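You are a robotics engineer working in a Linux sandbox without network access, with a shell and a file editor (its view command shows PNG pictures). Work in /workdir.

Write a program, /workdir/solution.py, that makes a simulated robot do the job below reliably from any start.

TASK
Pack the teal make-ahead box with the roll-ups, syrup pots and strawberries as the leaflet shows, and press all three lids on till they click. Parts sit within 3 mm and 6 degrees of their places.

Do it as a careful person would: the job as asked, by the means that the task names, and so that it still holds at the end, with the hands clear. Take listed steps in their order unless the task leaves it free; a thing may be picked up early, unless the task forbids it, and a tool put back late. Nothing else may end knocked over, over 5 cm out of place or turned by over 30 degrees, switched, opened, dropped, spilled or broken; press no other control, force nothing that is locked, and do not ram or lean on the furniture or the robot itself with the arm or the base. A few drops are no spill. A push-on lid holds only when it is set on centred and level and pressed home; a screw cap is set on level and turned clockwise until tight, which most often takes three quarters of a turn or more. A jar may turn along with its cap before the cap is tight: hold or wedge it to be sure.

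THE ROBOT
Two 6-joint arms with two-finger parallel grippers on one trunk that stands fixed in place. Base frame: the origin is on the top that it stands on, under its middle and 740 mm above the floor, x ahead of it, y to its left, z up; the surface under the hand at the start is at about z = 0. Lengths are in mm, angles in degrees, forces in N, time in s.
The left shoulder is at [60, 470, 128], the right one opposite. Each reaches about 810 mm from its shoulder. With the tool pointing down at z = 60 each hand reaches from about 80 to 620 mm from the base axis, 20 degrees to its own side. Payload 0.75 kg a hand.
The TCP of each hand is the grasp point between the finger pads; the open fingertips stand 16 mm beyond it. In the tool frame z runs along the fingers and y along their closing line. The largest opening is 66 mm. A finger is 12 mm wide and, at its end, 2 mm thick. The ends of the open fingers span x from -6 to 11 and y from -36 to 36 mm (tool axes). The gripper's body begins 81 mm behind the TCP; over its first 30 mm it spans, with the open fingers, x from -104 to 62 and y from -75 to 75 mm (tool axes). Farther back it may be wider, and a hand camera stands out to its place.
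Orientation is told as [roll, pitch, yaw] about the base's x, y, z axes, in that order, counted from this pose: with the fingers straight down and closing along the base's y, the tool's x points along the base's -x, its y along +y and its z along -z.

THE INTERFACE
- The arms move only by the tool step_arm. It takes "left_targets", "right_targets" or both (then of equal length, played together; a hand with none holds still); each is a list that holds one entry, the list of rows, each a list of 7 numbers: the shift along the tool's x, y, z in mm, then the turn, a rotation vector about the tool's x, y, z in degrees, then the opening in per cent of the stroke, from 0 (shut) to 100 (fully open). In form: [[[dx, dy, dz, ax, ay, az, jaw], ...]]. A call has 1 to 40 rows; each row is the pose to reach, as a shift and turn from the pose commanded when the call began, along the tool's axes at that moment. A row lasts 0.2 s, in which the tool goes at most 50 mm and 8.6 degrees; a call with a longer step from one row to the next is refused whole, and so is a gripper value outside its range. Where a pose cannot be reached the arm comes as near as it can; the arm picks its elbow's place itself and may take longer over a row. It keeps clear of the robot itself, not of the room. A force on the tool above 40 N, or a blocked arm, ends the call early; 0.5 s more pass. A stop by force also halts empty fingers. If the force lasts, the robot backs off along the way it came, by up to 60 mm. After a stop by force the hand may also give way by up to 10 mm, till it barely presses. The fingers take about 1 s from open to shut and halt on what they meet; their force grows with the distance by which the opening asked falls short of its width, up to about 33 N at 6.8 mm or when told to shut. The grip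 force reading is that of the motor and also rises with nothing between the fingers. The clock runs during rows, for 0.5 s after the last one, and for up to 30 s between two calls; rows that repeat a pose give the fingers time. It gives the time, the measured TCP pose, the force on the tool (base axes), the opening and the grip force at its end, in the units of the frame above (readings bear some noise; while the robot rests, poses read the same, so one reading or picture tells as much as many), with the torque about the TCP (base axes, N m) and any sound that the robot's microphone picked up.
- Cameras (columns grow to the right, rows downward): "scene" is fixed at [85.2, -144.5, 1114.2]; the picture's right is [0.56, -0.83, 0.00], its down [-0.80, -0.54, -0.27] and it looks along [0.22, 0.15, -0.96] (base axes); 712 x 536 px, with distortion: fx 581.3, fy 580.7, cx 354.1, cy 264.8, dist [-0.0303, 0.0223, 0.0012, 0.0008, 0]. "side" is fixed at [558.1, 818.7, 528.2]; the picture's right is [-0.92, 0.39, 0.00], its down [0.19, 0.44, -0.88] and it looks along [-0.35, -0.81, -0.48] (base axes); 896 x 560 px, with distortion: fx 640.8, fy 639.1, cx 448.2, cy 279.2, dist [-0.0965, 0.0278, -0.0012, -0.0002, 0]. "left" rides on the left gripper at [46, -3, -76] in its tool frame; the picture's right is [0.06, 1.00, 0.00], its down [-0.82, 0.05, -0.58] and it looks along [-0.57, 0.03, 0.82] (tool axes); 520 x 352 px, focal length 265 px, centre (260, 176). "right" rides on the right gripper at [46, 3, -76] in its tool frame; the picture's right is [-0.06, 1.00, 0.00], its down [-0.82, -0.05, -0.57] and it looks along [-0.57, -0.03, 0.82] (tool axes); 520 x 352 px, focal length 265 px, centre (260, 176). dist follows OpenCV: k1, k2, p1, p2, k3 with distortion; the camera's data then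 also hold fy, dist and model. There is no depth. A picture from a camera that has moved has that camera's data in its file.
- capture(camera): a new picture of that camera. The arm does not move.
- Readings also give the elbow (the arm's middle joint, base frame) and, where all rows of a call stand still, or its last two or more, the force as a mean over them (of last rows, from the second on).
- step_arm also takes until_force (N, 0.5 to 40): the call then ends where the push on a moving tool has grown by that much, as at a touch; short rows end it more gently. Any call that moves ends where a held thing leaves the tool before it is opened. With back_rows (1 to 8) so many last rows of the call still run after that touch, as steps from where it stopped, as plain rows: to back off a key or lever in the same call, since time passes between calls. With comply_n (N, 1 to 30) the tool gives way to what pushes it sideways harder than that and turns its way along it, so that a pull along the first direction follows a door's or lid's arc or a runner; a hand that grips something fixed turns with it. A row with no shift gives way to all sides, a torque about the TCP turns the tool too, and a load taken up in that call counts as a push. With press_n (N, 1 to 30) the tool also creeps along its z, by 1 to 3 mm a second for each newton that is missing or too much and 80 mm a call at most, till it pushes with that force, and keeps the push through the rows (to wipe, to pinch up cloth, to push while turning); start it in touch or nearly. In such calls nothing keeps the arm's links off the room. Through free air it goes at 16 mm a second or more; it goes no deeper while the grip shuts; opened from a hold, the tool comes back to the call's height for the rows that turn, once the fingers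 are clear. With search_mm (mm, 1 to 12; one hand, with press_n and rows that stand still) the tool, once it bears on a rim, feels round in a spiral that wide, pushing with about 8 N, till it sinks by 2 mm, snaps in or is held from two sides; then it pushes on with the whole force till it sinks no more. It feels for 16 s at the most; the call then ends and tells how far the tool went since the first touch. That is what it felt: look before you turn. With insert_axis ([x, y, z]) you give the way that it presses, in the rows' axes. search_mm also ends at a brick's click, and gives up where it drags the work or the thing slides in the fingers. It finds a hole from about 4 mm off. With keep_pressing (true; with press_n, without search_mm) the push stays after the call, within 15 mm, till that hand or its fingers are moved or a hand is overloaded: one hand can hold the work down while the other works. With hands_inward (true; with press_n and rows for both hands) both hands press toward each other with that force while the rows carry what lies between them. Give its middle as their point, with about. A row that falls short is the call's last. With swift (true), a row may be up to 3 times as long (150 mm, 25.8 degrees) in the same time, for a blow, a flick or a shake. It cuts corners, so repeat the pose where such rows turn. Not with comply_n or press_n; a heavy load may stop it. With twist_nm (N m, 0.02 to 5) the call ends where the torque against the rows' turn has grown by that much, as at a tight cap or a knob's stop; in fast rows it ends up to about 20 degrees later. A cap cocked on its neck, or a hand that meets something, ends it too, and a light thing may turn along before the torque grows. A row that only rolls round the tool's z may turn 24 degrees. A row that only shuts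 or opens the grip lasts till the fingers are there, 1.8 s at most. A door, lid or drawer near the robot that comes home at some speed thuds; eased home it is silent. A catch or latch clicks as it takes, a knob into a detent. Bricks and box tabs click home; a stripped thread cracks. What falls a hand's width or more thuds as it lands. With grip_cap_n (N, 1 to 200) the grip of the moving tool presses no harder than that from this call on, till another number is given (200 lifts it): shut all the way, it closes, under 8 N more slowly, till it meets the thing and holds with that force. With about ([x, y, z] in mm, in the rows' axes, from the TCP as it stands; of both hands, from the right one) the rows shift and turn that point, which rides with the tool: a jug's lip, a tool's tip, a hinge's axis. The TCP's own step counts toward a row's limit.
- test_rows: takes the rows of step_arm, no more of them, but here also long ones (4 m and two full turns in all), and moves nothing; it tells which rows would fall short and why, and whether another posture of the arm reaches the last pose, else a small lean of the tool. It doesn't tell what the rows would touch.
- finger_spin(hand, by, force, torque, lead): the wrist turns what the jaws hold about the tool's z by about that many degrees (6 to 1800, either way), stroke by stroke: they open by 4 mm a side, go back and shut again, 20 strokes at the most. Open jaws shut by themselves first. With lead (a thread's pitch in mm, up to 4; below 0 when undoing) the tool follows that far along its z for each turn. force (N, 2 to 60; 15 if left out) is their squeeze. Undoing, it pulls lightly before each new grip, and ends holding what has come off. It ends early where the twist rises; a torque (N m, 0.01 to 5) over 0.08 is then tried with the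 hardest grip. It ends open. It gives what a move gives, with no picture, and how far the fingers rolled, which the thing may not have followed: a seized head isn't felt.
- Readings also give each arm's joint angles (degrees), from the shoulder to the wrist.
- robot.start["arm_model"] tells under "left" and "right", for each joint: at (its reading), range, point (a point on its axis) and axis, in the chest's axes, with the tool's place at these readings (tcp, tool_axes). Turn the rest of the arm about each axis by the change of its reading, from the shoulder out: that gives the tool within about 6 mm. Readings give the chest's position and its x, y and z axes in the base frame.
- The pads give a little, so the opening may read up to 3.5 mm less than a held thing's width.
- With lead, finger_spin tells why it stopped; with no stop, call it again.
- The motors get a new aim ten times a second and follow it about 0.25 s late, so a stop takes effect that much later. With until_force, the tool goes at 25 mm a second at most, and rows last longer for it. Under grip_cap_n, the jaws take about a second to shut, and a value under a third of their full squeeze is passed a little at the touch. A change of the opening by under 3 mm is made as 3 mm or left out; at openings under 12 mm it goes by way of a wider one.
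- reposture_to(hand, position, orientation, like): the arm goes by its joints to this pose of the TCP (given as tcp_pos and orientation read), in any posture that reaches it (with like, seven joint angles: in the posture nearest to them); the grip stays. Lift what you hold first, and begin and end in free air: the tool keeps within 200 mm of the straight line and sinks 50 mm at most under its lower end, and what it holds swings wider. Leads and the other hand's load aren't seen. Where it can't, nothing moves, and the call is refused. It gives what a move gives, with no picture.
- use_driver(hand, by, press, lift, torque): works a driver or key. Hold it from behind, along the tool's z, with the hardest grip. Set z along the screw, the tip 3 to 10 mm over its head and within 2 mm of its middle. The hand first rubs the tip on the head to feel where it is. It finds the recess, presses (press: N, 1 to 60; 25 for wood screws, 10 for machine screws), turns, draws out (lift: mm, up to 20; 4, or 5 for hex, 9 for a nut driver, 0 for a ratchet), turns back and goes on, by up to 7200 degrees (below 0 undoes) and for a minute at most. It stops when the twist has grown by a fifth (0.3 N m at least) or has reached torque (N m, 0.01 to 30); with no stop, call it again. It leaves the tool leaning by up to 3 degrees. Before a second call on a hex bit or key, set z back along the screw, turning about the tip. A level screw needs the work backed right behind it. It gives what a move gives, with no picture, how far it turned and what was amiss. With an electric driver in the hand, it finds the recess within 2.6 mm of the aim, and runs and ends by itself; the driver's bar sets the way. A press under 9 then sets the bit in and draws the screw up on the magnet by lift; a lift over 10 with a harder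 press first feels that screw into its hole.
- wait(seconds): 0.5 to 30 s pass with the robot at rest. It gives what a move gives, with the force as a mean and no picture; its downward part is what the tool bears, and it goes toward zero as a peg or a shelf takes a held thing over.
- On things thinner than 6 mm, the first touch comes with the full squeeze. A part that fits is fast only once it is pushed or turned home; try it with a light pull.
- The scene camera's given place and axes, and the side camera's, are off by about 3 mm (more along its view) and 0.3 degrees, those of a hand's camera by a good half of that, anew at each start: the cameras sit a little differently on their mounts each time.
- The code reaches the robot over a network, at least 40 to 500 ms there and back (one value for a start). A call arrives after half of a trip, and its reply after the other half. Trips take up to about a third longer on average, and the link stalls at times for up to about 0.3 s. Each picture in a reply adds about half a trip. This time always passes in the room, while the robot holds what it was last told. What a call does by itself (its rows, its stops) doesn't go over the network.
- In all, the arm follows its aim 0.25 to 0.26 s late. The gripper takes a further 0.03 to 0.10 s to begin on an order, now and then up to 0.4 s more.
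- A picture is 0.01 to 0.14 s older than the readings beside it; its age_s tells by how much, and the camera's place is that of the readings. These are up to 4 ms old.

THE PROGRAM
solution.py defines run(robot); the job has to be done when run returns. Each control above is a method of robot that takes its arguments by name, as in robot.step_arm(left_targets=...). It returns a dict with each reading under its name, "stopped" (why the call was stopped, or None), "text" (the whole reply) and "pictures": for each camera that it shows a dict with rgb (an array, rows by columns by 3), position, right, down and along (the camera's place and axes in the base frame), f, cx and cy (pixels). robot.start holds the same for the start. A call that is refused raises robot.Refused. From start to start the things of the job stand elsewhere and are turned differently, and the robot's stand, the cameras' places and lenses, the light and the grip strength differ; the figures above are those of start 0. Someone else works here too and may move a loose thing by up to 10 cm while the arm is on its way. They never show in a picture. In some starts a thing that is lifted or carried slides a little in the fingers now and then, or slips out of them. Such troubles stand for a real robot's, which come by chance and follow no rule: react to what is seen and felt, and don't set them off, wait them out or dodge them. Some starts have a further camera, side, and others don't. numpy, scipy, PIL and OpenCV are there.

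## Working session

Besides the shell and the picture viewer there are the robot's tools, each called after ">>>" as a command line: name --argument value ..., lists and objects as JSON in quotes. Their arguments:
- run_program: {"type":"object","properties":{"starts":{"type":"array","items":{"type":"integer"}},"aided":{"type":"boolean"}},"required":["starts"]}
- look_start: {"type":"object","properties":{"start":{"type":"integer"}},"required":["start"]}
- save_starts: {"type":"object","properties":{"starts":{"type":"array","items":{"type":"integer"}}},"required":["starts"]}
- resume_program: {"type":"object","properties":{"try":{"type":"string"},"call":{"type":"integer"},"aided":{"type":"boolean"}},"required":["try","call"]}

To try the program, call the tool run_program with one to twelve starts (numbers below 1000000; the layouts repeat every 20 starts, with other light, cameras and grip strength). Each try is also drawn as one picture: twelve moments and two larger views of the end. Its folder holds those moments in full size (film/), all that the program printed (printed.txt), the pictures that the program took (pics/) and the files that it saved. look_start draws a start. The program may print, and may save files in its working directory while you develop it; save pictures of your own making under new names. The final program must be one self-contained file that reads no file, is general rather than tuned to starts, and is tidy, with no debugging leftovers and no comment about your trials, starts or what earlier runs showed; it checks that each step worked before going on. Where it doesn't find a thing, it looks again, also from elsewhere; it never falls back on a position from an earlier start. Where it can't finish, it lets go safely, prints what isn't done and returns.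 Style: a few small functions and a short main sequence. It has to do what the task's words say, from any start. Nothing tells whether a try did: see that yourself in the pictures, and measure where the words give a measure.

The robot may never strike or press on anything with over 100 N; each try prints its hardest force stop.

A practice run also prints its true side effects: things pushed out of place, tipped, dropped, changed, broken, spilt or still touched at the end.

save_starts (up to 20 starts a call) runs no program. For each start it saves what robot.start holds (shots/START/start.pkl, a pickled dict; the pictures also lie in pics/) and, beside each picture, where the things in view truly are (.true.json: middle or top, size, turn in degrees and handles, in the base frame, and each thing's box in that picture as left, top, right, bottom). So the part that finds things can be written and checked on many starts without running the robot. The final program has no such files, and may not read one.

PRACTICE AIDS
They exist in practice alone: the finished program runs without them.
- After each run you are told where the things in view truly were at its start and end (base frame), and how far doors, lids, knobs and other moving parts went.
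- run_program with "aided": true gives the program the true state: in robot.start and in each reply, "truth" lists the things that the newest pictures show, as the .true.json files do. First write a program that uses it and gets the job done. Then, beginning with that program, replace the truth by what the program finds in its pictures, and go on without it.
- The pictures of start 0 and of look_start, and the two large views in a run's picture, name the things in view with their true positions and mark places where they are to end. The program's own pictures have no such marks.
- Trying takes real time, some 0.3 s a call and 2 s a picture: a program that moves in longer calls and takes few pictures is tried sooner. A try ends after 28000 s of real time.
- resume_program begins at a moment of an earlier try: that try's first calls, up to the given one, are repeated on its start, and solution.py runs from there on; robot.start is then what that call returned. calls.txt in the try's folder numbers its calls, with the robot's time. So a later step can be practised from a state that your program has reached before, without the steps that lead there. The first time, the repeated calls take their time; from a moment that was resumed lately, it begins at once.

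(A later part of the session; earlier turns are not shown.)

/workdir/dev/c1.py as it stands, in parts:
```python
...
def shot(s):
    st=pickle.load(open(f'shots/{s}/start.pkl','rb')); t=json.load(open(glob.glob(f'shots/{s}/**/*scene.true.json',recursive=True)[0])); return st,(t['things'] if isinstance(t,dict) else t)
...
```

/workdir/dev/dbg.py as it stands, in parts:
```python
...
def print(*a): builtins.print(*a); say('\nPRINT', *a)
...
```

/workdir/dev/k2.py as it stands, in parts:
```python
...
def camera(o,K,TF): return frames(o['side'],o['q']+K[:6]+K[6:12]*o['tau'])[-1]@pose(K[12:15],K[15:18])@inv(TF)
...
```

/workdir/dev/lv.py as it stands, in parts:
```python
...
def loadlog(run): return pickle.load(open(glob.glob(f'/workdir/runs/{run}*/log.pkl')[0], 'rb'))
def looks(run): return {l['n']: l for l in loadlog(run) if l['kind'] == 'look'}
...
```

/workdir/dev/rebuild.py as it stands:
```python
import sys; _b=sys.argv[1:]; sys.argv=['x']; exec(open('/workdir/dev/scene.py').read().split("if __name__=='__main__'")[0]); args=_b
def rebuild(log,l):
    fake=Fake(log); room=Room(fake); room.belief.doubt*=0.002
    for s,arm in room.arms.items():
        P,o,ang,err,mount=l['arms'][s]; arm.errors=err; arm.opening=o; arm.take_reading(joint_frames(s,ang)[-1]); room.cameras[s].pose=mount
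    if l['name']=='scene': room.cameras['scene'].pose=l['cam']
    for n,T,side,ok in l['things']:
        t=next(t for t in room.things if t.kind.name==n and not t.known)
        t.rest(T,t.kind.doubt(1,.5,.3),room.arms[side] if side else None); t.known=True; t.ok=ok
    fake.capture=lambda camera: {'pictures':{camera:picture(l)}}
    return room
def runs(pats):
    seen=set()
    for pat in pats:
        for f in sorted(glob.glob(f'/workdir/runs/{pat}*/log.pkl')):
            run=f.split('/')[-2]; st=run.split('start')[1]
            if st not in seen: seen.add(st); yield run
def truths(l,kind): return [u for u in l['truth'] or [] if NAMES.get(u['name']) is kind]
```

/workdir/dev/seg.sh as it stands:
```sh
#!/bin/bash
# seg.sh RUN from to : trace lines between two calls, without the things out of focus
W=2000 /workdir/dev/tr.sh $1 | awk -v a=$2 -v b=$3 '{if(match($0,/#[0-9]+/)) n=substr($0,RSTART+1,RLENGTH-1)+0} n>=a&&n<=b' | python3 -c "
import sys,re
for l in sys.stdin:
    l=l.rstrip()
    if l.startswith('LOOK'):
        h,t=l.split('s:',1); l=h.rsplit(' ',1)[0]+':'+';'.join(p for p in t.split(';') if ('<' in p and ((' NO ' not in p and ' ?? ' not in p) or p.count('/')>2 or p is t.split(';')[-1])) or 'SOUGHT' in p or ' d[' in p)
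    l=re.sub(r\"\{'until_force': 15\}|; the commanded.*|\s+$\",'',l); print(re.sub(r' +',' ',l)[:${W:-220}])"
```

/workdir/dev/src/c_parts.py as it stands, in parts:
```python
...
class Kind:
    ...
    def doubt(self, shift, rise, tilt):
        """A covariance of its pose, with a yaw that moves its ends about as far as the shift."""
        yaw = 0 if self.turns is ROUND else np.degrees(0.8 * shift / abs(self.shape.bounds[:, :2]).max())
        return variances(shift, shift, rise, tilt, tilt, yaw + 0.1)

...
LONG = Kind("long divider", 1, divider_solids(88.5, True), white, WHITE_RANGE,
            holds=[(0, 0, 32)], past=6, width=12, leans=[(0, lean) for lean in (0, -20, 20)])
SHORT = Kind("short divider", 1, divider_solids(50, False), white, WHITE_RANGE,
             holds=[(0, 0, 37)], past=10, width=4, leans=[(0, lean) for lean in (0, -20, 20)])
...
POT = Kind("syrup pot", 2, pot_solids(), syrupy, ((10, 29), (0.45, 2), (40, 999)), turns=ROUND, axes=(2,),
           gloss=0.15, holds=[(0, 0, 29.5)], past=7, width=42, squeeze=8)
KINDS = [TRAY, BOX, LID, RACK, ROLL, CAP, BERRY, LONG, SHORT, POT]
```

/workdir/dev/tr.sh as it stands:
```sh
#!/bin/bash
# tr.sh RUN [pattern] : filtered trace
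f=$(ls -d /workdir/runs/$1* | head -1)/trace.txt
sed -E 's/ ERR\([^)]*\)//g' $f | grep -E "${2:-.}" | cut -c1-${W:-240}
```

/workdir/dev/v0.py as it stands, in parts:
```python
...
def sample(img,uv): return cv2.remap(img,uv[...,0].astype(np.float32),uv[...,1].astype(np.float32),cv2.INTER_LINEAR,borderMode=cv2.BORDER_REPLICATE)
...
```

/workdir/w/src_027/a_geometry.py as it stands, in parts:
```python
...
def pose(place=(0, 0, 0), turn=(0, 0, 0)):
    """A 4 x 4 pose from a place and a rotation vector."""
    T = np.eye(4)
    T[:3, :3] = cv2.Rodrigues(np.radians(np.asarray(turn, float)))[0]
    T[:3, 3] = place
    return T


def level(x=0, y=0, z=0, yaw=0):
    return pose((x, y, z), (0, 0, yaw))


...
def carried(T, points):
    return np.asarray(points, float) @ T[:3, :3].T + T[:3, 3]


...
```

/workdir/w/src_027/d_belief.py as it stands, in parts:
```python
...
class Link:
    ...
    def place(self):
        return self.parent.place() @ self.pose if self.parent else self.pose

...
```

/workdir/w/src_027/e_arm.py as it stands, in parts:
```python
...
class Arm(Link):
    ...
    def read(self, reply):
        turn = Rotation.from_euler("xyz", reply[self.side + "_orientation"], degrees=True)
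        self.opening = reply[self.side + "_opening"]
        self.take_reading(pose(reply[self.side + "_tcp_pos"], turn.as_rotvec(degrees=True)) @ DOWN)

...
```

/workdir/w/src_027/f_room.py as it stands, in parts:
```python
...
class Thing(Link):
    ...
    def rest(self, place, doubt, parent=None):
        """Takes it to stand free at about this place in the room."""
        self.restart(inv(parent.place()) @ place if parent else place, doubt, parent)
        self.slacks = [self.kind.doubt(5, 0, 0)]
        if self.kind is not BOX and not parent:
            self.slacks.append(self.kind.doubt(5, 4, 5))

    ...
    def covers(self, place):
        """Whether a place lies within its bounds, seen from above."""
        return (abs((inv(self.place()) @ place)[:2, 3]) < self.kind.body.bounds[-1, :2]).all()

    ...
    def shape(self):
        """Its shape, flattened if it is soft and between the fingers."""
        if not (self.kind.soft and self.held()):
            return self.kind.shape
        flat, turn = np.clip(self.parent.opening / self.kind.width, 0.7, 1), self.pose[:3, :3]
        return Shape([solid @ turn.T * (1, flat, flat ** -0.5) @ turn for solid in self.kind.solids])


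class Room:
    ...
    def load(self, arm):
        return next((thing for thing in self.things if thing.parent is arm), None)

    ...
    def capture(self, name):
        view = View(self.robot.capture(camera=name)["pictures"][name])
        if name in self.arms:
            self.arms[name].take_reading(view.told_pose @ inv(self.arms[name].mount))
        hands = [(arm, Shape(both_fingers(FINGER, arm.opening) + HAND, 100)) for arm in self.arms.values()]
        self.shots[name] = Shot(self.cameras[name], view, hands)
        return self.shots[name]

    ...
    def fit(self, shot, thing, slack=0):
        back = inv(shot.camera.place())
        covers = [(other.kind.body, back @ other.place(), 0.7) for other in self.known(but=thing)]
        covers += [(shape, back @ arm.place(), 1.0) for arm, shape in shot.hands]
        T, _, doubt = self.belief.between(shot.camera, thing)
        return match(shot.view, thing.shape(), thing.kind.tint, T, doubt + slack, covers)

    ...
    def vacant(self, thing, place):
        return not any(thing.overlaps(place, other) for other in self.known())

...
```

View /workdir/w/s.png

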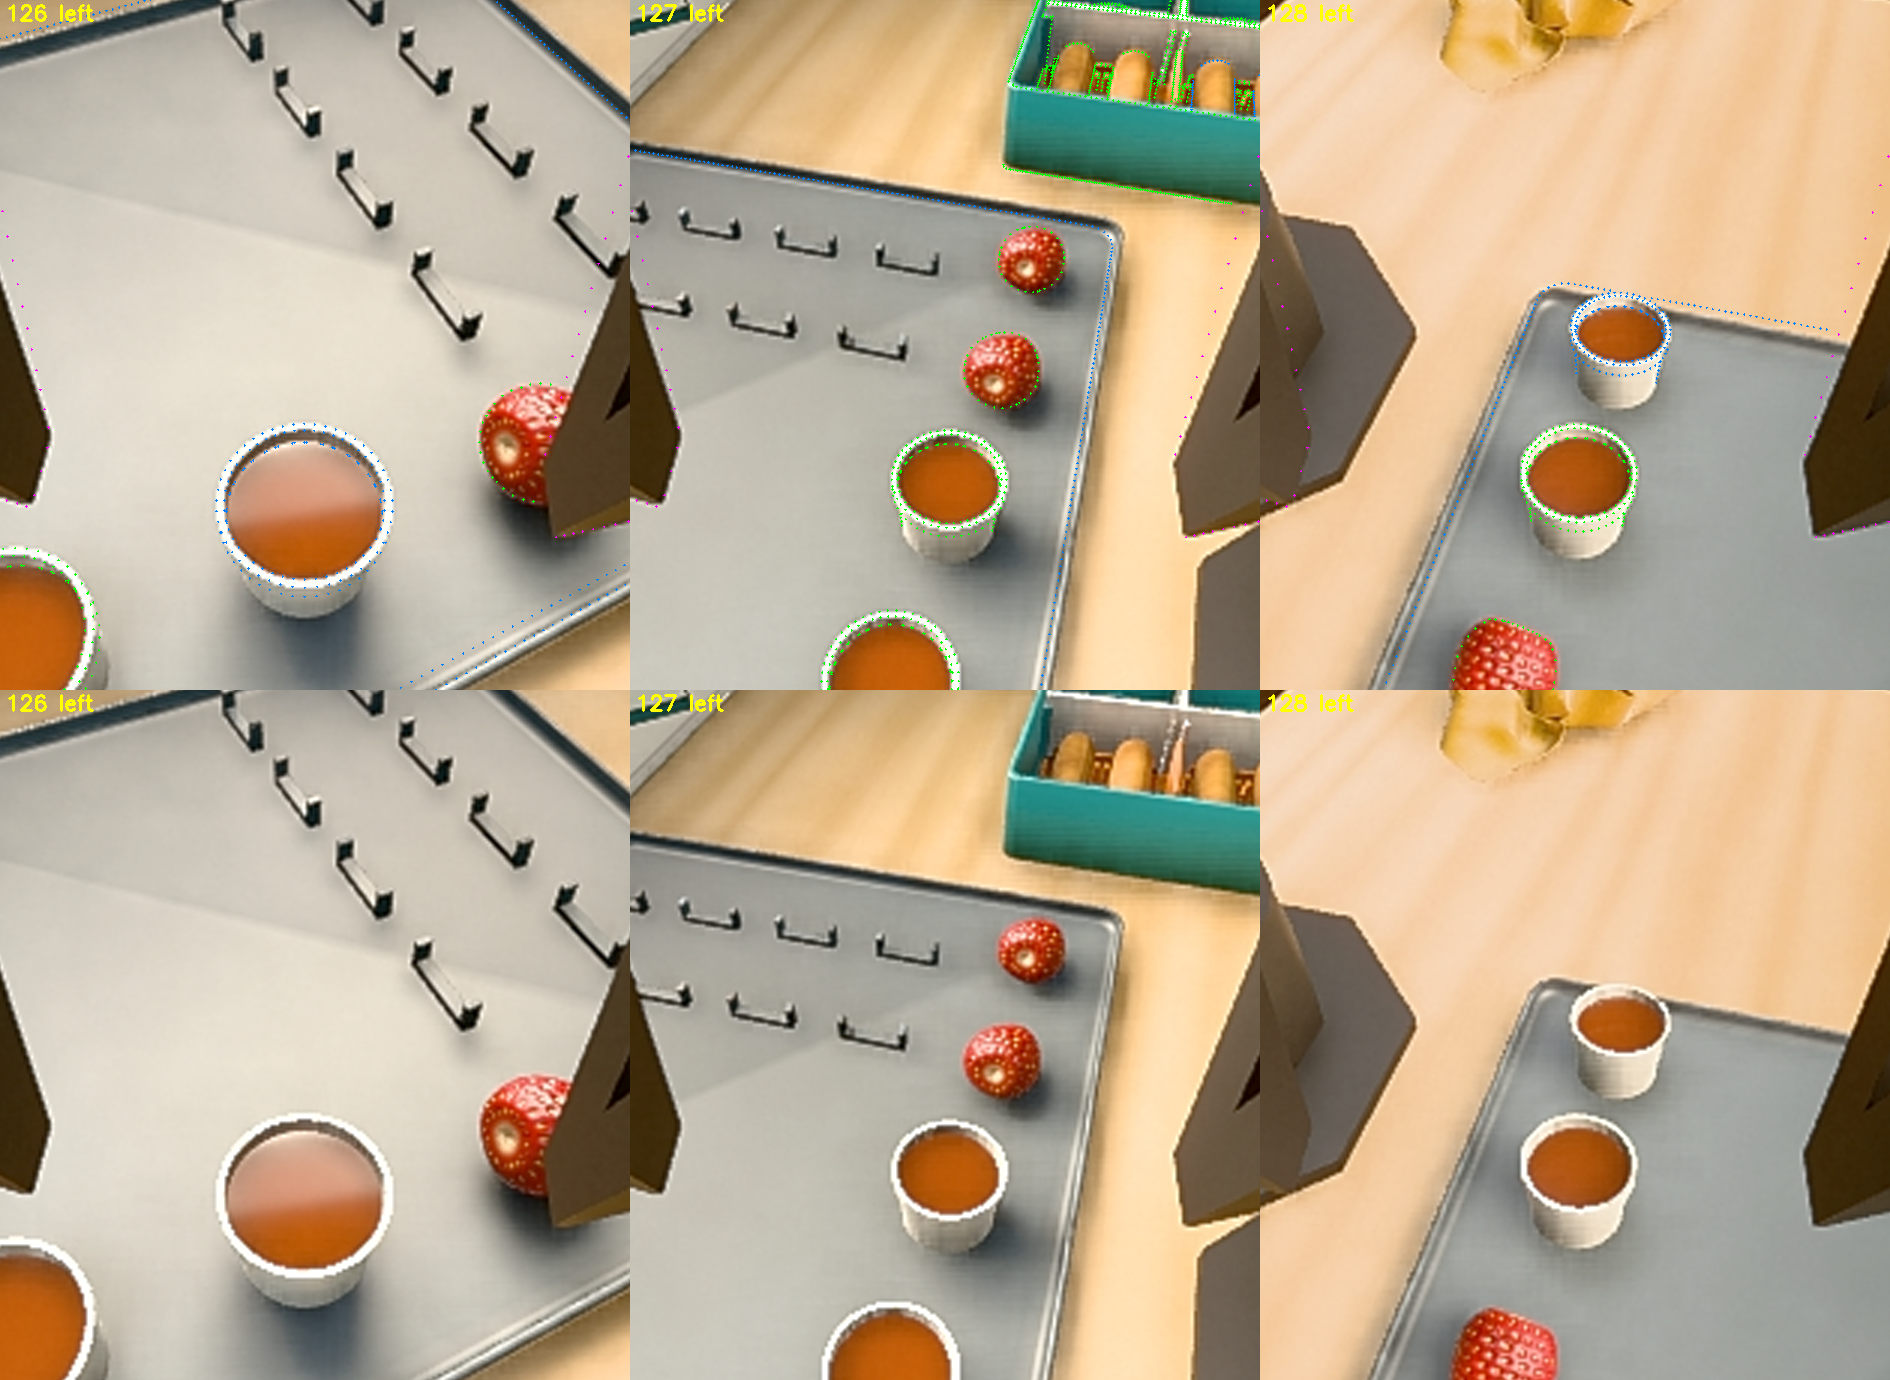

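```bash
cd /workdir && cat > dev/seen.py <<'EOF'
"""seen.py build PREFIX.. | test [exec..] : share/score of present and displaced things"""
exec(open('/workdir/dev/rebuild.py').read())
import random, collections
if args[0]=='build':
    random.seed(1); cases=[]
    for run in runs(args[1:]):
        log=loadlog(run); small=[log[0],next(l for l in log if l['kind']=='capture' and l['camera']=='scene')]
        L=[l for l in log if l['kind']=='look' and l['name']!='scene' and l['n']>9 and l['truth']]
        for kind in KINDS[1:]:
            good=[]
            for l in L:
                for k,(n,T,side,ok) in enumerate(l['things']):
                    if n!=kind.name or side: continue
                    c=carried(inv(l['cam']),carried(T,kind.shape.bounds.mean(0))); px=c[:2]/c[2]*265+(260,176)
                    tr=[u for u in truths(l,kind) if norm(u['centre'][:2]-T[:2,3])<15]
                    if tr and c[2]>0 and norm(c)<260 and abs(px[0]-260)<50 and 60<px[1]<290 and not any(t[2]==l['name'] for t in l['things']): good.append((l,k))
            for l,k in random.sample(good,min(5 if kind in (POT,LONG,SHORT) else 2,len(good))): cases.append((run,small,l,k))
    pickle.dump(cases,open('/workdir/w/seen.pkl','wb')); print(len(cases))
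else:
    cases=pickle.load(open('/workdir/w/seen.pkl','rb')); R=collections.defaultdict(list); only=[a for a in args[1:] if '=' not in a]
    for a in args[1:]:
        if '=' in a: exec(a)
    rng=np.random.default_rng(0)
    for i,(run,small,l,k) in enumerate(cases):
        name=l['things'][k][0]
        if only and name not in only: continue
        room=rebuild(small,l); shot=room.capture(l['name']); T=l['things'][k][1]
        t=next(t for t in room.things if t.known and t.kind.name==name and np.allclose(t.place(),T,atol=1e-6))
        f=room.fit(shot,t,t.kind.doubt(2,0,0))
        inbox=t is not room.box and room.box.covers(T)
        if f: R[name,'here',inbox].append((f.share,f.score,i))
        a=rng.uniform(0,6.28); d=rng.uniform(30,60); t.rest(pose((d*np.cos(a),d*np.sin(a),0))@T@level(yaw=rng.uniform(-20,20)),t.kind.doubt(1,.5,.3))
        f=room.fit(shot,t,t.kind.doubt(5,0,0))
        if f and room.vacant(t,shot.camera.place()@f.pose): R[name,'gone',inbox].append((f.share,f.score,i))
    for key in sorted(R):
        A=np.array(R[key]); q=[0,5,20,50] if key[1]=='here' else [100,95,80,50]
        print('%-14s %s %-5s n=%3d'%(*key,len(A)),'share',np.percentile(A[:,0],q),'score',np.percentile(A[:,1],q),'mean',np.percentile(A[:,:2].mean(1),q), A[A[:,:2].mean(1).argsort()[:3] if key[1]=='here' else A[:,:2].mean(1).argsort()[-3:],2].astype(int))
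EOF
python3 dev/seen.py build 027 026 025 024 && (time python3 dev/seen.py test) 
```

```text
586
box            here False n= 40 share [0.71 0.82 0.88 0.92] score [0.72 0.75 0.82 0.86] mean [0.71 0.78 0.86 0.89] [156 532 210]
box lid        here False n= 29 share [0.88 0.92 0.96 0.99] score [0.88 0.92 0.96 0.99] mean [0.88 0.92 0.96 0.99] [ 50 534 347]
box lid        here True  n= 11 share [0.93 0.95 0.98 0.98] score [0.93 0.95 0.98 0.98] mean [0.93 0.95 0.98 0.98] [374 239 186]
long divider   here False n= 16 share [0.55 0.7  0.81 0.85] score [0.56 0.72 0.81 0.84] mean [0.55 0.71 0.82 0.84] [546 145 253]
long divider   here True  n= 87 share [0.7  0.8  0.86 0.9 ] score [0.72 0.77 0.85 0.9 ] mean [0.71 0.79 0.86 0.9 ] [ 90 170 496]
pot lid        here False n= 23 share [0.91 0.92 0.99 1.  ] score [0.9  0.92 0.98 1.  ] mean [0.91 0.92 0.98 1.  ] [245 300 192]
pot lid        here True  n= 19 share [0.66 0.73 0.87 0.92] score [0.68 0.74 0.88 0.92] mean [0.67 0.73 0.87 0.92] [110 218 380]
rack           here False n= 12 share [0.75 0.85 0.95 0.98] score [0.66 0.76 0.87 0.92] mean [0.7  0.81 0.92 0.95] [295 564 215]
rack           here True  n= 32 share [0.67 0.75 0.85 0.94] score [0.65 0.69 0.76 0.86] mean [0.69 0.71 0.81 0.89] [214  30 537]
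roll-up        gone False n=  2 share [0.76 0.74 0.69 0.6 ] score [0.76 0.74 0.69 0.59] mean [0.76 0.74 0.69 0.6 ] [109 511]
roll-up        here False n= 20 share [0.75 0.92 0.95 0.97] score [0.75 0.92 0.95 0.97] mean [0.75 0.92 0.95 0.97] [ 81 189 162]
roll-up        here True  n= 23 share [0.53 0.58 0.63 0.76] score [0.53 0.58 0.63 0.75] mean [0.53 0.58 0.63 0.75] [565 243 190]
short divider  gone False n= 24 share [0.96 0.85 0.65 0.23] score [0.96 0.77 0.62 0.25] mean [0.96 0.81 0.64 0.24] [ 95 282 177]
short divider  here False n= 43 share [0.73 0.81 0.91 0.98] score [0.73 0.77 0.9  0.95] mean [0.73 0.79 0.91 0.96] [173  67 551]
short divider  here True  n= 65 share [0.71 0.79 0.94 0.98] score [0.75 0.78 0.88 0.97] mean [0.74 0.79 0.92 0.97] [149 175 525]
strawberry     here False n= 24 share [0.89 0.91 0.94 0.97] score [0.89 0.91 0.94 0.97] mean [0.89 0.91 0.94 0.97] [569 570 139]
strawberry     here True  n= 18 share [0.8  0.81 0.84 0.89] score [0.8  0.81 0.84 0.89] mean [0.8  0.81 0.84 0.89] [542 302 113]
syrup pot      here False n= 43 share [0.33 0.34 0.83 0.96] score [0.6  0.6  0.85 0.92] mean [0.46 0.47 0.84 0.93] [47 46 44]
syrup pot      here True  n= 26 share [0.89 0.9  0.95 0.97] score [0.77 0.85 0.88 0.91] mean [0.86 0.88 0.91 0.94] [423 557 584]
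real	1m20.718s
user	1m55.791s
sys	0m1.271s
```

```bash
cd /workdir && sed -i 's/        if f and room.vacant(t,shot.camera.place()@f.pose)/        t.known=False; t.origin=T\n        if f and norm((inv(T)@shot.camera.place()@f.pose)[1,3])>15 and room.vacant(t,shot.camera.place()@f.pose)/' dev/seen.py && (python3 dev/seen.py test > w/s1.txt &
python3 dev/seen.py test 'syrup pot' 'long divider' 'short divider' 'POT.tint=lambda c: 2*white(c)+2.4*RED(c)' 'LONG.tint=SHORT.tint=lambda c: 2*white(c)' > w/s2.txt; wait); grep -E 'gone|pot  |divider' w/s1.txt; echo; cat w/s2.txt
```

```text
box            gone False n= 20 share [0.44 0.37 0.15 0.1 ] score [0.34 0.31 0.16 0.14] mean [0.39 0.34 0.15 0.12] [129 319 318]
box lid        gone False n= 24 share [0.1  0.1  0.07 0.04] score [0.1  0.1  0.07 0.04] mean [0.1  0.1  0.07 0.04] [  3 482 455]
box lid        gone True  n=  7 share [0.11 0.09 0.04 0.04] score [0.11 0.09 0.04 0.04] mean [0.11 0.09 0.04 0.04] [239 429 561]
long divider   gone False n=  9 share [1.   0.81 0.35 0.17] score [0.83 0.7  0.37 0.17] mean [0.91 0.75 0.35 0.17] [440 145 223]
long divider   gone True  n= 46 share [0.41 0.29 0.19 0.11] score [0.35 0.29 0.2  0.13] mean [0.38 0.28 0.19 0.12] [ 34 144 519]
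long divider   here False n= 16 share [0.55 0.7  0.81 0.85] score [0.56 0.72 0.81 0.84] mean [0.55 0.71 0.82 0.84] [546 145 253]
long divider   here True  n= 87 share [0.7  0.8  0.86 0.9 ] score [0.72 0.77 0.85 0.9 ] mean [0.71 0.79 0.86 0.9 ] [ 90 170 496]
pot lid        gone False n= 18 share [0.13 0.06 0.04 0.02] score [0.13 0.08 0.06 0.04] mean [0.13 0.07 0.05 0.03] [408 381 354]
pot lid        gone True  n= 13 share [0.26 0.19 0.12 0.07] score [0.27 0.21 0.13 0.1 ] mean [0.27 0.2  0.12 0.08] [137 110 327]
rack           gone False n= 11 share [0.66 0.42 0.18 0.09] score [0.56 0.38 0.18 0.1 ] mean [0.61 0.4  0.18 0.09] [ 53 431 134]
rack           gone True  n= 14 share [0.34 0.23 0.13 0.07] score [0.36 0.27 0.16 0.12] mean [0.35 0.25 0.14 0.09] [323 350 509]
roll-up        gone False n= 13 share [0.18 0.16 0.09 0.05] score [0.18 0.16 0.11 0.06] mean [0.18 0.16 0.1  0.05] [162 297  32]
roll-up        gone True  n= 10 share [0.15 0.14 0.1  0.06] score [0.14 0.14 0.1  0.07] mean [0.15 0.14 0.1  0.07] [136 243 486]
short divider  gone False n= 35 share [0.86 0.63 0.24 0.11] score [0.77 0.58 0.27 0.13] mean [0.82 0.6  0.25 0.12] [202 258 282]
short divider  gone True  n= 40 share [0.33 0.28 0.15 0.08] score [0.3  0.26 0.15 0.09] mean [0.31 0.27 0.15 0.08] [308 284 522]
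short divider  here False n= 43 share [0.73 0.81 0.91 0.98] score [0.73 0.77 0.9  0.95] mean [0.73 0.79 0.91 0.96] [173  67 551]
short divider  here True  n= 65 share [0.71 0.79 0.94 0.98] score [0.75 0.78 0.88 0.97] mean [0.74 0.79 0.92 0.97] [149 175 525]
strawberry     gone False n= 19 share [0.09 0.07 0.05 0.04] score [0.09 0.07 0.05 0.04] mean [0.09 0.07 0.05 0.04] [139 570  85]
strawberry     gone True  n=  5 share [0.48 0.39 0.14 0.05] score [0.48 0.39 0.14 0.05] mean [0.48 0.39 0.14 0.05] [464 356 275]
syrup pot      gone False n= 35 share [0.22 0.17 0.11 0.06] score [0.21 0.17 0.13 0.09] mean [0.22 0.17 0.11 0.08] [316 127 315]
syrup pot      gone True  n= 50 share [0.4  0.27 0.18 0.1 ] score [0.35 0.27 0.2  0.14] mean [0.38 0.27 0.18 0.12] [478 530 528]
syrup pot      here False n= 43 share [0.33 0.34 0.83 0.96] score [0.6  0.6  0.85 0.92] mean [0.46 0.47 0.84 0.93] [47 46 44]
syrup pot      here True  n= 26 share [0.89 0.9  0.95 0.97] score [0.77 0.85 0.88 0.91] mean [0.86 0.88 0.91 0.94] [423 557 584]

long divider   gone False n= 11 share [0.42 0.33 0.23 0.15] score [0.35 0.29 0.23 0.17] mean [0.38 0.31 0.23 0.16] [145  89 440]
long divider   gone True  n= 51 share [0.6  0.5  0.35 0.16] score [0.54 0.43 0.29 0.18] mean [0.57 0.47 0.32 0.18] [251 196  63]
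long divider   here False n= 16 share [0.66 0.74 0.82 0.86] score [0.66 0.75 0.83 0.85] mean [0.66 0.75 0.83 0.86] [546 145 253]
long divider   here True  n= 87 share [0.77 0.85 0.9  0.92] score [0.74 0.81 0.88 0.92] mean [0.78 0.84 0.89 0.92] [ 90 170 225]
short divider  gone False n= 34 share [1.   0.83 0.7  0.23] score [0.8  0.73 0.61 0.22] mean [0.9  0.78 0.65 0.23] [363 150 550]
short divider  gone True  n= 46 share [0.4  0.26 0.15 0.07] score [0.38 0.26 0.15 0.09] mean [0.39 0.26 0.15 0.08] [391  38 553]
short divider  here False n= 43 share [0.73 0.82 0.92 0.99] score [0.75 0.78 0.91 0.96] mean [0.74 0.8  0.92 0.97] [ 67 173 551]
short divider  here True  n= 65 share [0.72 0.86 0.96 0.98] score [0.75 0.85 0.91 0.97] mean [0.74 0.86 0.93 0.98] [149 175 553]
syrup pot      gone False n= 31 share [0.3  0.19 0.13 0.08] score [0.21 0.18 0.16 0.1 ] mean [0.25 0.18 0.14 0.1 ] [396 316 261]
syrup pot      gone True  n= 50 share [0.42 0.36 0.21 0.13] score [0.35 0.29 0.21 0.16] mean [0.36 0.32 0.21 0.15] [452 530 476]
syrup pot      here False n= 43 share [0.43 0.45 0.93 0.98] score [0.64 0.65 0.88 0.93] mean [0.54 0.55 0.92 0.95] [47 46 44]
syrup pot      here True  n= 26 share [0.91 0.93 0.97 0.98] score [0.79 0.85 0.89 0.92] mean [0.89 0.91 0.92 0.95] [423 584 503]
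```

```bash
cd /workdir && for r in 027_start18 027_start29 027_start16 027_start34; do echo $r; dev/tr.sh $r '^CHECK (rack|roll).*tries [1-9]' | sed -E 's/offset \[[^]]*\] //; s/ +/ /g'; done; W=200 dev/seg.sh 027_start18 140 172
```

```text
027_start18
CHECK rack True tries 1 rel [ -1.9 0.7 0.7 0.1 -0.1 -179.9] TRUE in box (-57.0 0.0 4.0 | 1.0 tilt 0.0) 0
CHECK roll-up True tries 1 rel [0.5 0.7 0.7 0.1 0.2 0.4] TRUE in box (-57.0 -65.0 21.0 | 1.0 tilt 0.0) 12
CHECK rack False tries 1 rel [ -2.7 0.3 0.9 0.2 -0.2 -179.9] TRUE in box (-57.0 0.0 4.0 | 1.0 tilt 0.0) 0
CHECK rack False tries 1 rel [ -2.8 0.5 1. 0.2 -0.2 -179.9] TRUE in box (-57.0 0.0 4.0 | 1.0 tilt 0.0) 0
CHECK rack True tries 2 rel [ -0.6 -0.5 1.1 0.3 -0.4 -179.9] TRUE in box (-55.0 -1.0 4.0 | 1.0 tilt 0.0) 0
CHECK roll-up True tries 1 rel [ 0.4 0.7 0.5 -0. 0.2 0.1] TRUE in box (-56.0 62.0 21.0 | 1.0 tilt 0.0) 13
CHECK roll-up True tries 1 rel [ 0.5 0.2 0.6 -0.2 0.3 0.1] TRUE in box (-55.0 -28.0 21.0 | 1.0 tilt 0.0) 13
CHECK roll-up True tries 1 rel [ 0.1 0.6 0.6 -0. -0.2 0.2] TRUE in box (-55.0 24.0 21.0 | 1.0 tilt 0.0) 12
027_start29
CHECK rack True tries 1 rel [ -1.4 1.1 0.3 -0.1 -0.4 179.7] TRUE in box (-57.0 1.0 4.0 | 0.0 tilt 0.0) 0
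CHECK roll-up True tries 1 rel [-0.1 0.5 0.2 0. 0.4 0.3] TRUE in box (-56.9 -64.0 21.0 | 0.0 tilt 0.0) 13
CHECK roll-up True tries 1 rel [ 0.6 1. 0.6 -0. -0.2 0.3] TRUE in box (-58.1 63.0 21.0 | 0.0 tilt 0.0) 12
CHECK roll-up True tries 1 rel [ 0.9 0.8 0.4 -0. -0.2 0.3] TRUE in box (-57.6 -26.0 21.0 | 0.0 tilt 0.0) 13
CHECK roll-up True tries 1 rel [-0.1 0.9 0.3 0. -0.1 -0.1] TRUE in box (-57.5 26.0 21.0 | 0.0 tilt 0.0) 13
027_start16
CHECK rack True tries 1 rel [ -1.7 0.5 0.5 -0.1 0.2 179.9] TRUE in box (-56.0 0.0 4.0 | 0.0 tilt 0.0) 0
CHECK roll-up False tries 1 rel [ 3.8 2. 1.4 -0. 0.4 0.4] TRUE in box (-56.0 -65.0 21.0 | 1.0 tilt 0.0) 11
CHECK roll-up True tries 2 rel [-1.1 1.9 1.2 -0. 0. 0.4] TRUE in box (-52.0 -67.0 21.0 | 1.0 tilt 0.0) 12
CHECK roll-up False tries 1 rel [ 1.2 -2.8 0.4 0. 0.3 -0.2] TRUE in box (-58.0 61.0 21.0 | 1.0 tilt 0.0) 11
CHECK roll-up True tries 2 rel [ 0.8 -2. 0.7 -0.1 -0.5 -0. ] TRUE in box (-57.0 62.0 21.0 | 0.0 tilt 0.0) 13
CHECK rack False tries 1 rel [ -2.3 -1.5 0.7 0.2 -0.2 -179.7] TRUE in box (-55.0 -2.0 4.0 | 1.0 tilt 0.0) 0
CHECK rack False tries 1 rel [ -1.9 -1.2 0.7 0.2 -0.2 -179.5] TRUE in box (-55.0 -2.0 4.0 | 1.0 tilt 0.0) 0
CHECK rack True tries 2 rel [ -1.2 -0.8 0.8 -0.5 0.1 179.9] TRUE in box (-54.0 -2.0 4.0 | 0.0 tilt 0.0) 0
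CHECK roll-up True tries 1 rel [ 0.4 -0.2 0.9 -0.1 -0.1 0.8] TRUE in box (-55.0 -28.0 21.0 | 1.0 tilt 0.0) 13
CHECK roll-up True tries 1 rel [ 0.1 1.1 0.4 -0.2 0.3 0.1] TRUE in box (-55.0 23.0 21.0 | 0.0 tilt 0.0) 10
027_start34
CHECK rack True tries 1 rel [ 1.7 -0.5 -0.2 -0.6 -0. -179.9] TRUE in box (-53.0 0.0 4.0 | 0.0 tilt 0.0) 0
CHECK roll-up True tries 1 rel [-0.2 0.7 0.5 0. 0.4 0.5] TRUE in box (-52.0 -65.0 21.0 | 0.0 tilt 0.0) 13
CHECK roll-up False tries 1 rel [-0.1 -2.5 0.2 0. 0.3 -0.4] TRUE in box (-52.0 63.0 21.0 | 0.0 tilt 0.0) 12
CHECK roll-up True tries 2 rel [ 0.4 -0.2 0.5 0. 0.2 1.9] TRUE in box (-53.0 64.0 21.0 | 1.0 tilt 0.0) 13
CHECK roll-up True tries 1 rel [-0.4 0.7 0.6 0. 0.6 -0.1] TRUE in box (-52.0 -27.0 21.0 | 0.0 tilt 0.0) 11
CHECK roll-up True tries 1 rel [-1.3 1. 0.6 -0.1 0.3 0.2] TRUE in box (-51.0 25.0 21.0 | 0.0 tilt 0.0) 8
LOOK 50 #140 right: box <0.89/0.80/2 0.89/0.80/1>; short divider <0.91/0.90/1 0.92/0.91/0>
LOOK 51 #141 left: box <0.98/0.89/0 0.98/0.89/0>
CHECK short divider True offset [0.43 0.33 0.21] tries 1 rel [ -0.4 -0.2 0.3 -0. -0.2 -179.8] TRUE in box (59.0 0.0 4.0 | 0.0 tilt 0.0) 0
-- fill rack
-- approach rack left
 #142 t=256 r (267.2 -62.7 212.6 | -70.0 tilt 32.2) o65.9 F[0.7, 0.3, -1.3] g0.1 miss [-0.3 -0.1 1.4]
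 #143 t=260 l (411.7 516.0 146.1 | 89.9 tilt 0.2) o65.9 F[-2.7, 0.1, -0.1] g0.1 miss [1.3 0.4 0.7]
LOOK 52 #144 left: rack <0.97/0.92/3 0.97/0.92/2>
 #145 t=262 l (408.9 481.6 95.1 | 89.8 tilt 0.1) o65.9 F[0.8, -0.9, 1.7] g0.0 miss [-1.3 1. -0.9]
LOOK 53 #146 left: rack <0.97/0.93/4 0.98/0.93/2>
CHECK rack False offset [412.97 -0.04 0.54] tries 0 rel [-350.6 218.2 -0.3 -0.1 0.2 179.5]
-- grasp rack left
 #147 t=264 l (408.7 481.7 95.0 | 89.8 tilt 0.0) o19.3 F[0.2, -0.1, 0.0] g0.0
 #148 t=266 l (410.5 480.6 65.8 | 89.7 tilt 0.2) o19.3 F[-0.5, 0.6, 0.6] g0.1 miss [0.4 0.2 0.7]
LOOK 54 #149 left: rack <0.96/0.93/2 0.95/0.93/1>
 #150 t=269 l (409.7 480.4 39.6 | 89.9 tilt 0.2) o19.3 F[0.9, 0.1, 1.4] g0.0 miss [-0.4 0. -0.4]
 #151 t=270 l (409.6 480.3 39.5 | 89.9 tilt 0.2) o3.1 F[-0.2, 0.4, 3.9] g33.2 {'grip_cap_n': 200}
 #152 t=272 l (408.6 480.5 63.4 | 90.1 tilt 0.3) o3.1 F[0.3, 1.0, -2.7] g32.9 miss [-1. 0.1 -1.1]
LOOK 55 #153 left: rack <0.76/0.81/1 0.76/0.81/0>
-- insert rack left
-- carry rack left
 #154 t=275 l (408.0 480.6 114.7 | 90.2 tilt 0.4) o3.1 F[0.5, 0.1, -2.4] g32.9 miss [-0.5 -0.3 -1.5]
 #155 t=282 l (194.7 129.0 115.3 | 90.4 tilt 0.8) o3.1 F[-1.8, 2.7, -1.1] g33.3 miss [ 0.4 0.2 -0.2]
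LOOK 56 #156 left: rack <0.59/0.71/1 0.60/0.71/0>
LOOK 57 #157 right: box <0.87/0.71/2 0.86/0.73/0>; rack <0.73/0.58/5 0.77/0.59/1>
 #158 t=284 l (194.6 128.4 105.7 | 90.3 tilt 0.5) o3.1 F[-0.4, -0.5, 0.0] g32.8 miss [ 0.3 -0.5 0. ]
 #159 t=286 l (194.4 129.1 94.5 | 90.3 tilt 1.0) o3.1 F[0.7, 1.3, -1.2] g32.7 miss [ 0. 0.2 -1.2]
LOOK 58 #160 left: box <0.90/0.86/1 1.00/0.96/1>; rack <0.89/0.89/0 0.90/0.89/0>
LOOK 59 #161 right: box <0.94/0.73/0 0.93/0.74/0>; rack <0.74/0.58/4 0.76/0.59/2>
 #162 t=288 l (194.4 129.0 93.8 | 90.3 tilt 1.1) o3.1 F[-0.2, 0.5, -0.2] g32.4 miss [0. 0.2 0.1] OFF [ 0.4 54.1 0.3]
 #163 t=290 l (194.4 128.1 86.6 | 90.3 tilt 1.1) o3.1 F[0.6, -0.1, -0.2] g33.2 miss [ 0.1 -0.7 0.4]
LOOK 60 #164 left: box <0.95/0.93/0 1.00/0.97/0>; rack <0.57/0.69/1 0.55/0.69/0>
LOOK 61 #165 right: box <0.69/0.67/0 0.69/0.67/0>; rack <0.77/0.61/1 0.81/0.62/2> OFF [ 0.7 46.6 0.2]
 #166 t=293 l (194.0 129.1 79.9 | 90.3 tilt 1.0) o3.1 F[0.6, -0.1, 0.9] g32.5 miss [-0.4 0.2 0.7] OFF [ 0.5 40.1 0.3]
 #167 t=295 l (194.2 128.7 72.4 | 90.1 tilt 0.9) o3.1 F[-0.2, 0.5, -0.3] g32.7 miss [-0.2 -0.2 0.3] OFF [ 0.3 32.7 0.1]
 #168 t=296 l (193.8 129.3 66.3 | 90.1 tilt 1.0) o3.1 F[0.5, -0.7, -0.4] g32.9 miss [-0.6 0.4 1.2] OFF [ 0.7 26.6 0.2]
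 #169 t=298 l (194.4 128.4 59.0 | 89.8 tilt 1.0) o3.1 F[0.1, 0.7, 0.7] g33.1 miss [ 0. -0.6 0.9] OFF [ 0.5 19.3 0.4]
 #170 t=299 l (194.8 128.5 52.0 | 90.0 tilt 0.8) o3.1 F[0.5, 0.1, 0.3] g32.8 miss [ 0.4 -0.4 0.9] OFF [ 0.6 12.2 0.2]
 #171 t=301 l (194.3 129.1 45.1 | 90.1 tilt 0.8) o3.1 F[-0.9, -0.9, 0.3] g32.7 miss [-0.2 0.2 0.9] OFF [0.3 5.2 0.1]
 #172 t=302 l (194.8 129.4 41.9 | 90.3 tilt 0.8) o3.1 F[-0.5, -0.3, 1.2] g33.4 miss [0.4 0.5 0.4] OFF [0.5 2.1 0.1]
-- let_go rack box left
```

```bash
cd /workdir && W=220 dev/seg.sh 027_start34 478 522; python3 - <<'EOF'
import sys; sys.argv=['x']; exec(open('/workdir/dev/lv.py').read().split("if __name__")[0])
last=None
for n,l in looks('027_start34').items():
    s=[(t['centre'],t['yaw'],t['tilt'],t.get('size')) for t in l['truth'] or [] if t['name']=='garnish strawberry']
    if n>185 and s and s!=last: print(n,s); last=s
EOF
```

```text
 #478 t=864 l (242.9 64.6 138.3 | 89.6 tilt 0.2) o65.9 F[2.2, -3.5, 0.3] g0.1 miss [0.1 0.8 0.4]
LOOK 181 #479 left: box <0.93/0.85/1 0.93/0.84/0>; strawberry <0.89/0.89/3 0.89/0.89/1> d[-0.5 -1.4 0.3 0.2 0.1 0.6]
 #480 t=867 l (241.9 26.1 95.9 | 89.8 tilt 0.1) o65.9 F[-1.7, 3.0, 0.1] g0.0 miss [-0.5 -0.8 -0.1]
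LOOK 182 #481 left: box <0.85/0.79/3 0.85/0.80/2>; strawberry <0.96/0.96/2 0.98/0.98/1>
LOOK 183 #482 right: box <0.92/0.83/0 0.92/0.83/1>
CHECK strawberry True offset [2.06 0.35 0.7 ] tries 1 rel [-1. -1.8 0.3 0.2 0.2 0.7] TRUE in box (38.0 46.0 4.3 | 91.0 tilt 0.0) 0
-- fill strawberry
-- approach strawberry left
 #483 t=871 r (223.4 -162.4 210.7 | -69.8 tilt 31.8) o65.7 F[1.4, 2.2, 0.7] g0.0 miss [-0.2 0.1 -1.1]
 #484 t=875 l (251.6 358.0 140.2 | 0.7 tilt 0.2) o65.9 F[2.0, -0.6, 0.1] g0.1 miss [-1.5 -0.4 1.3]
LOOK 184 #485 left: strawberry <0.99/0.99/1 0.99/0.99/0>
 #486 t=877 l (253.9 358.6 96.6 | 0.4 tilt 0.1) o65.9 F[0.7, 0.2, 0.7] g0.0 miss [0.9 0.1 0.6]
LOOK 185 #487 left: strawberry <0.95/0.95/0 0.95/0.95/0>
CHECK strawberry False offset [343.69 1.01 89.51] tries 0 rel [106.2 326.9 1. 0.1 0.1 -89.5]
-- grasp strawberry left
 #488 t=880 l (254.0 359.6 95.8 | 0.2 tilt 0.3) o60.1 F[0.2, -0.1, 0.9] g0.0
 #489 t=882 l (252.6 358.5 58.0 | 0.4 tilt 0.4) o60.1 F[-0.1, 0.7, 0.7] g0.0 miss [-0.4 0.1 -0.9]
LOOK 186 #490 left: strawberry NO <0.02/0.02/0 0.02/0.02/0 0.02/0.02/0>
PRINT Setback: the strawberry is not where it was
-- recover
 #491 t=885 l (250.3 359.2 120.6 | 0.2 tilt 1.5) o60.1 F[-0.4, 0.1, -1.5] g0.1
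 #492 t=889 l (275.4 459.8 217.9 | 80.2 tilt 7.2) o65.9 F[-0.9, 0.5, -2.1] g0.0 miss [-1.6 -0.6 -0.2]
LOOK 187 #493 left: SOUGHT strawberry (247.3 288.6 5.8 | -118.1 tilt 0.0)
 #494 t=897 l (202.4 195.2 213.1 | -114.1 tilt 7.1) o65.9 F[0.0, 1.0, -1.6] g0.0 miss [ 0.7 0.1 -0.9]
LOOK 188 #495 left: strawberry d[ 0.8 -0.1 -0. -0. -0. -2. ]; SOUGHT strawberry (247.8 287.5 5.8 | -106.1 tilt 0.0)
-- approach strawberry left
 #497 t=910 l (245.4 287.3 140.8 | -16.0 tilt 0.4) o65.9 F[1.7, -1.7, 1.6] g0.1 miss [ 0.5 -1. 1.1]
LOOK 189 #498 left: strawberry <0.79/0.79/4 0.84/0.84/1> d[ 1.6 0.1 0.2 -0. -0. -1.9]
 #499 t=912 l (245.1 287.6 96.8 | -17.8 tilt 0.1) o65.9 F[0.5, -0.2, 0.7] g0.0 miss [0.6 0.7 0.8]
LOOK 190 #500 left: strawberry <0.76/0.76/1 0.85/0.85/0>
CHECK strawberry False offset [272.3 2.1 108.57] tries 1 rel [ 97.4 254.3 2.1 -0. -0. -108.6] TRUE in box (-219.0 51.0 5.3 | -9.0 tilt 0.0) 29
-- grasp strawberry left
 #501 t=914 l (244.7 288.0 95.2 | -18.0 tilt 0.3) o60.1 F[-0.1, 0.1, -0.3] g0.1
 #502 t=916 l (244.5 287.0 60.1 | -18.6 tilt 0.2) o60.1 F[0.4, 0.6, 0.6] g0.0 miss [0. 0.3 0.1]
LOOK 191 #503 left: strawberry <0.77/0.77/1 0.80/0.80/1>
 #504 t=919 l (244.1 286.1 28.6 | -19.3 tilt 0.1) o60.1 F[0.3, -0.2, 1.2] g0.0 miss [-0.3 -0.7 -0. ]
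 #505 t=922 l (243.9 287.0 27.3 | -19.5 tilt 0.2) o40.5 F[0.9, 0.1, 3.5] g4.9 {'grip_cap_n': 5}
 #506 t=924 l (244.1 286.7 52.0 | -19.6 tilt 0.5) o40.5 F[0.4, -0.2, -2.2] g4.5 miss [ 0.2 -0.3 -0.3]
LOOK 192 #507 left: strawberry <0.62/0.62/4 0.77/0.77/5> d[-0.6 0. -3.8 -0.2 -0.3 -1. ]
-- insert strawberry left
-- carry strawberry left
 #508 t=927 l (242.6 286.5 106.0 | -19.7 tilt 0.6) o40.5 F[-0.2, 0.8, -1.7] g4.5 miss [ 0.1 0.9 -0.5]
 #509 t=932 l (149.4 28.5 106.5 | 90.8 tilt 0.4) o40.5 F[-0.2, 3.1, -1.0] g4.7 miss [-0.8 0.5 0.1]
LOOK 193 #510 left: box <1.00/0.86/2 1.00/0.85/1>; strawberry <0.82/0.82/1 0.83/0.83/1>
LOOK 194 #511 right: box <0.93/0.86/1 0.94/0.86/1>; strawberry ?? <0.47/0.47/0 0.51/0.51/0 0.55/0.55/1>
 #512 t=937 l (149.5 26.1 50.6 | 91.1 tilt 0.8) o40.5 F[0.5, 0.4, 0.6] g4.5 miss [-1. -1.3 0. ]
 #513 t=938 l (151.1 26.7 40.4 | 91.3 tilt 0.8) o40.5 F[0.3, -0.4, 1.0] g4.3 miss [ 0.7 -0.7 -0.2]
LOOK 195 #514 left: box <1.00/0.93/1 0.99/0.93/0>; strawberry <0.83/0.83/0 0.85/0.85/1>
LOOK 196 #515 right: box <0.92/0.85/0 0.92/0.85/0>; strawberry <0.54/0.54/0 0.57/0.57/0>
 #516 t=942 l (150.3 27.0 38.4 | 91.2 tilt 1.1) o40.5 F[0.1, 0.3, 1.2] g4.5 miss [-0.4 -0.5 -0.2] OFF [ 0.6 10.8 0.3]
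 #517 t=943 l (150.2 27.8 30.8 | 91.2 tilt 1.1) o40.5 F[-0.1, -1.3, 0.7] g4.1 miss [-0.4 0.3 0.1]
LOOK 197 #518 left: box <1.00/0.93/1 1.00/0.93/1>; strawberry <0.89/0.89/1 0.85/0.85/0>
LOOK 198 #519 right: box <0.93/0.85/0 0.92/0.85/0>; strawberry ?? <0.47/0.47/0 0.49/0.49/0 0.53/0.53/0> OFF [1.3 3.9 0.5]
 #520 t=947 l (150.1 31.2 27.9 | 91.7 tilt 2.0) o40.5 F[-1.6, 1.9, 0.3] g4.7 miss [-0.6 3.8 -2.6]
 #521 t=948 l (151.9 27.5 30.3 | 91.6 tilt 1.3) o40.6 F[-0.5, 1.5, -1.2] g5.0 miss [ 1.2 0.1 -0.1]
 #522 t=949 l (151.9 26.0 30.5 | 91.7 tilt 1.3) o40.2 F[0.3, 0.0, -0.3] g3.7 miss [ 1.2 -1.4 0.1]
-- let_go strawberry box left
186 [([246.0, 289.0, 21.0], -99.0, 29, [43.0, 33.0, 32.0]), ([241.0, 32.0, 20.0], 1.0, 0, [43.0, 33.0, 32.0])]
192 [([246.0, 288.0, 46.0], -98.0, 29, [43.0, 33.0, 32.0]), ([241.0, 32.0, 20.0], 1.0, 0, [43.0, 33.0, 32.0])]
193 [([145.0, 35.0, 101.0], 12.0, 28, [43.0, 33.0, 32.0]), ([241.0, 32.0, 20.0], 1.0, 0, [43.0, 33.0, 32.0])]
195 [([147.0, 33.0, 34.0], 12.0, 28, [43.0, 33.0, 32.0]), ([241.0, 32.0, 20.0], 1.0, 0, [43.0, 33.0, 32.0])]
197 [([146.0, 34.0, 25.0], 12.0, 28, [43.0, 33.0, 32.0]), ([241.0, 32.0, 20.0], 1.0, 0, [43.0, 33.0, 32.0])]
198 [([146.0, 34.0, 24.0], 12.0, 28, [43.0, 33.0, 32.0]), ([241.0, 32.0, 20.0], 1.0, 0, [43.0, 33.0, 32.0])]
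199 [([147.0, 34.0, 20.0], 17.0, 29, [43.0, 33.0, 32.0]), ([241.0, 32.0, 20.0], 1.0, 0, [43.0, 33.0, 32.0])]
```

```bash
cd /workdir && python3 dev/lv.py 027_start34 181,182,199,200 4 3 crop=170,90,160,200
```

```text
(no output)
```

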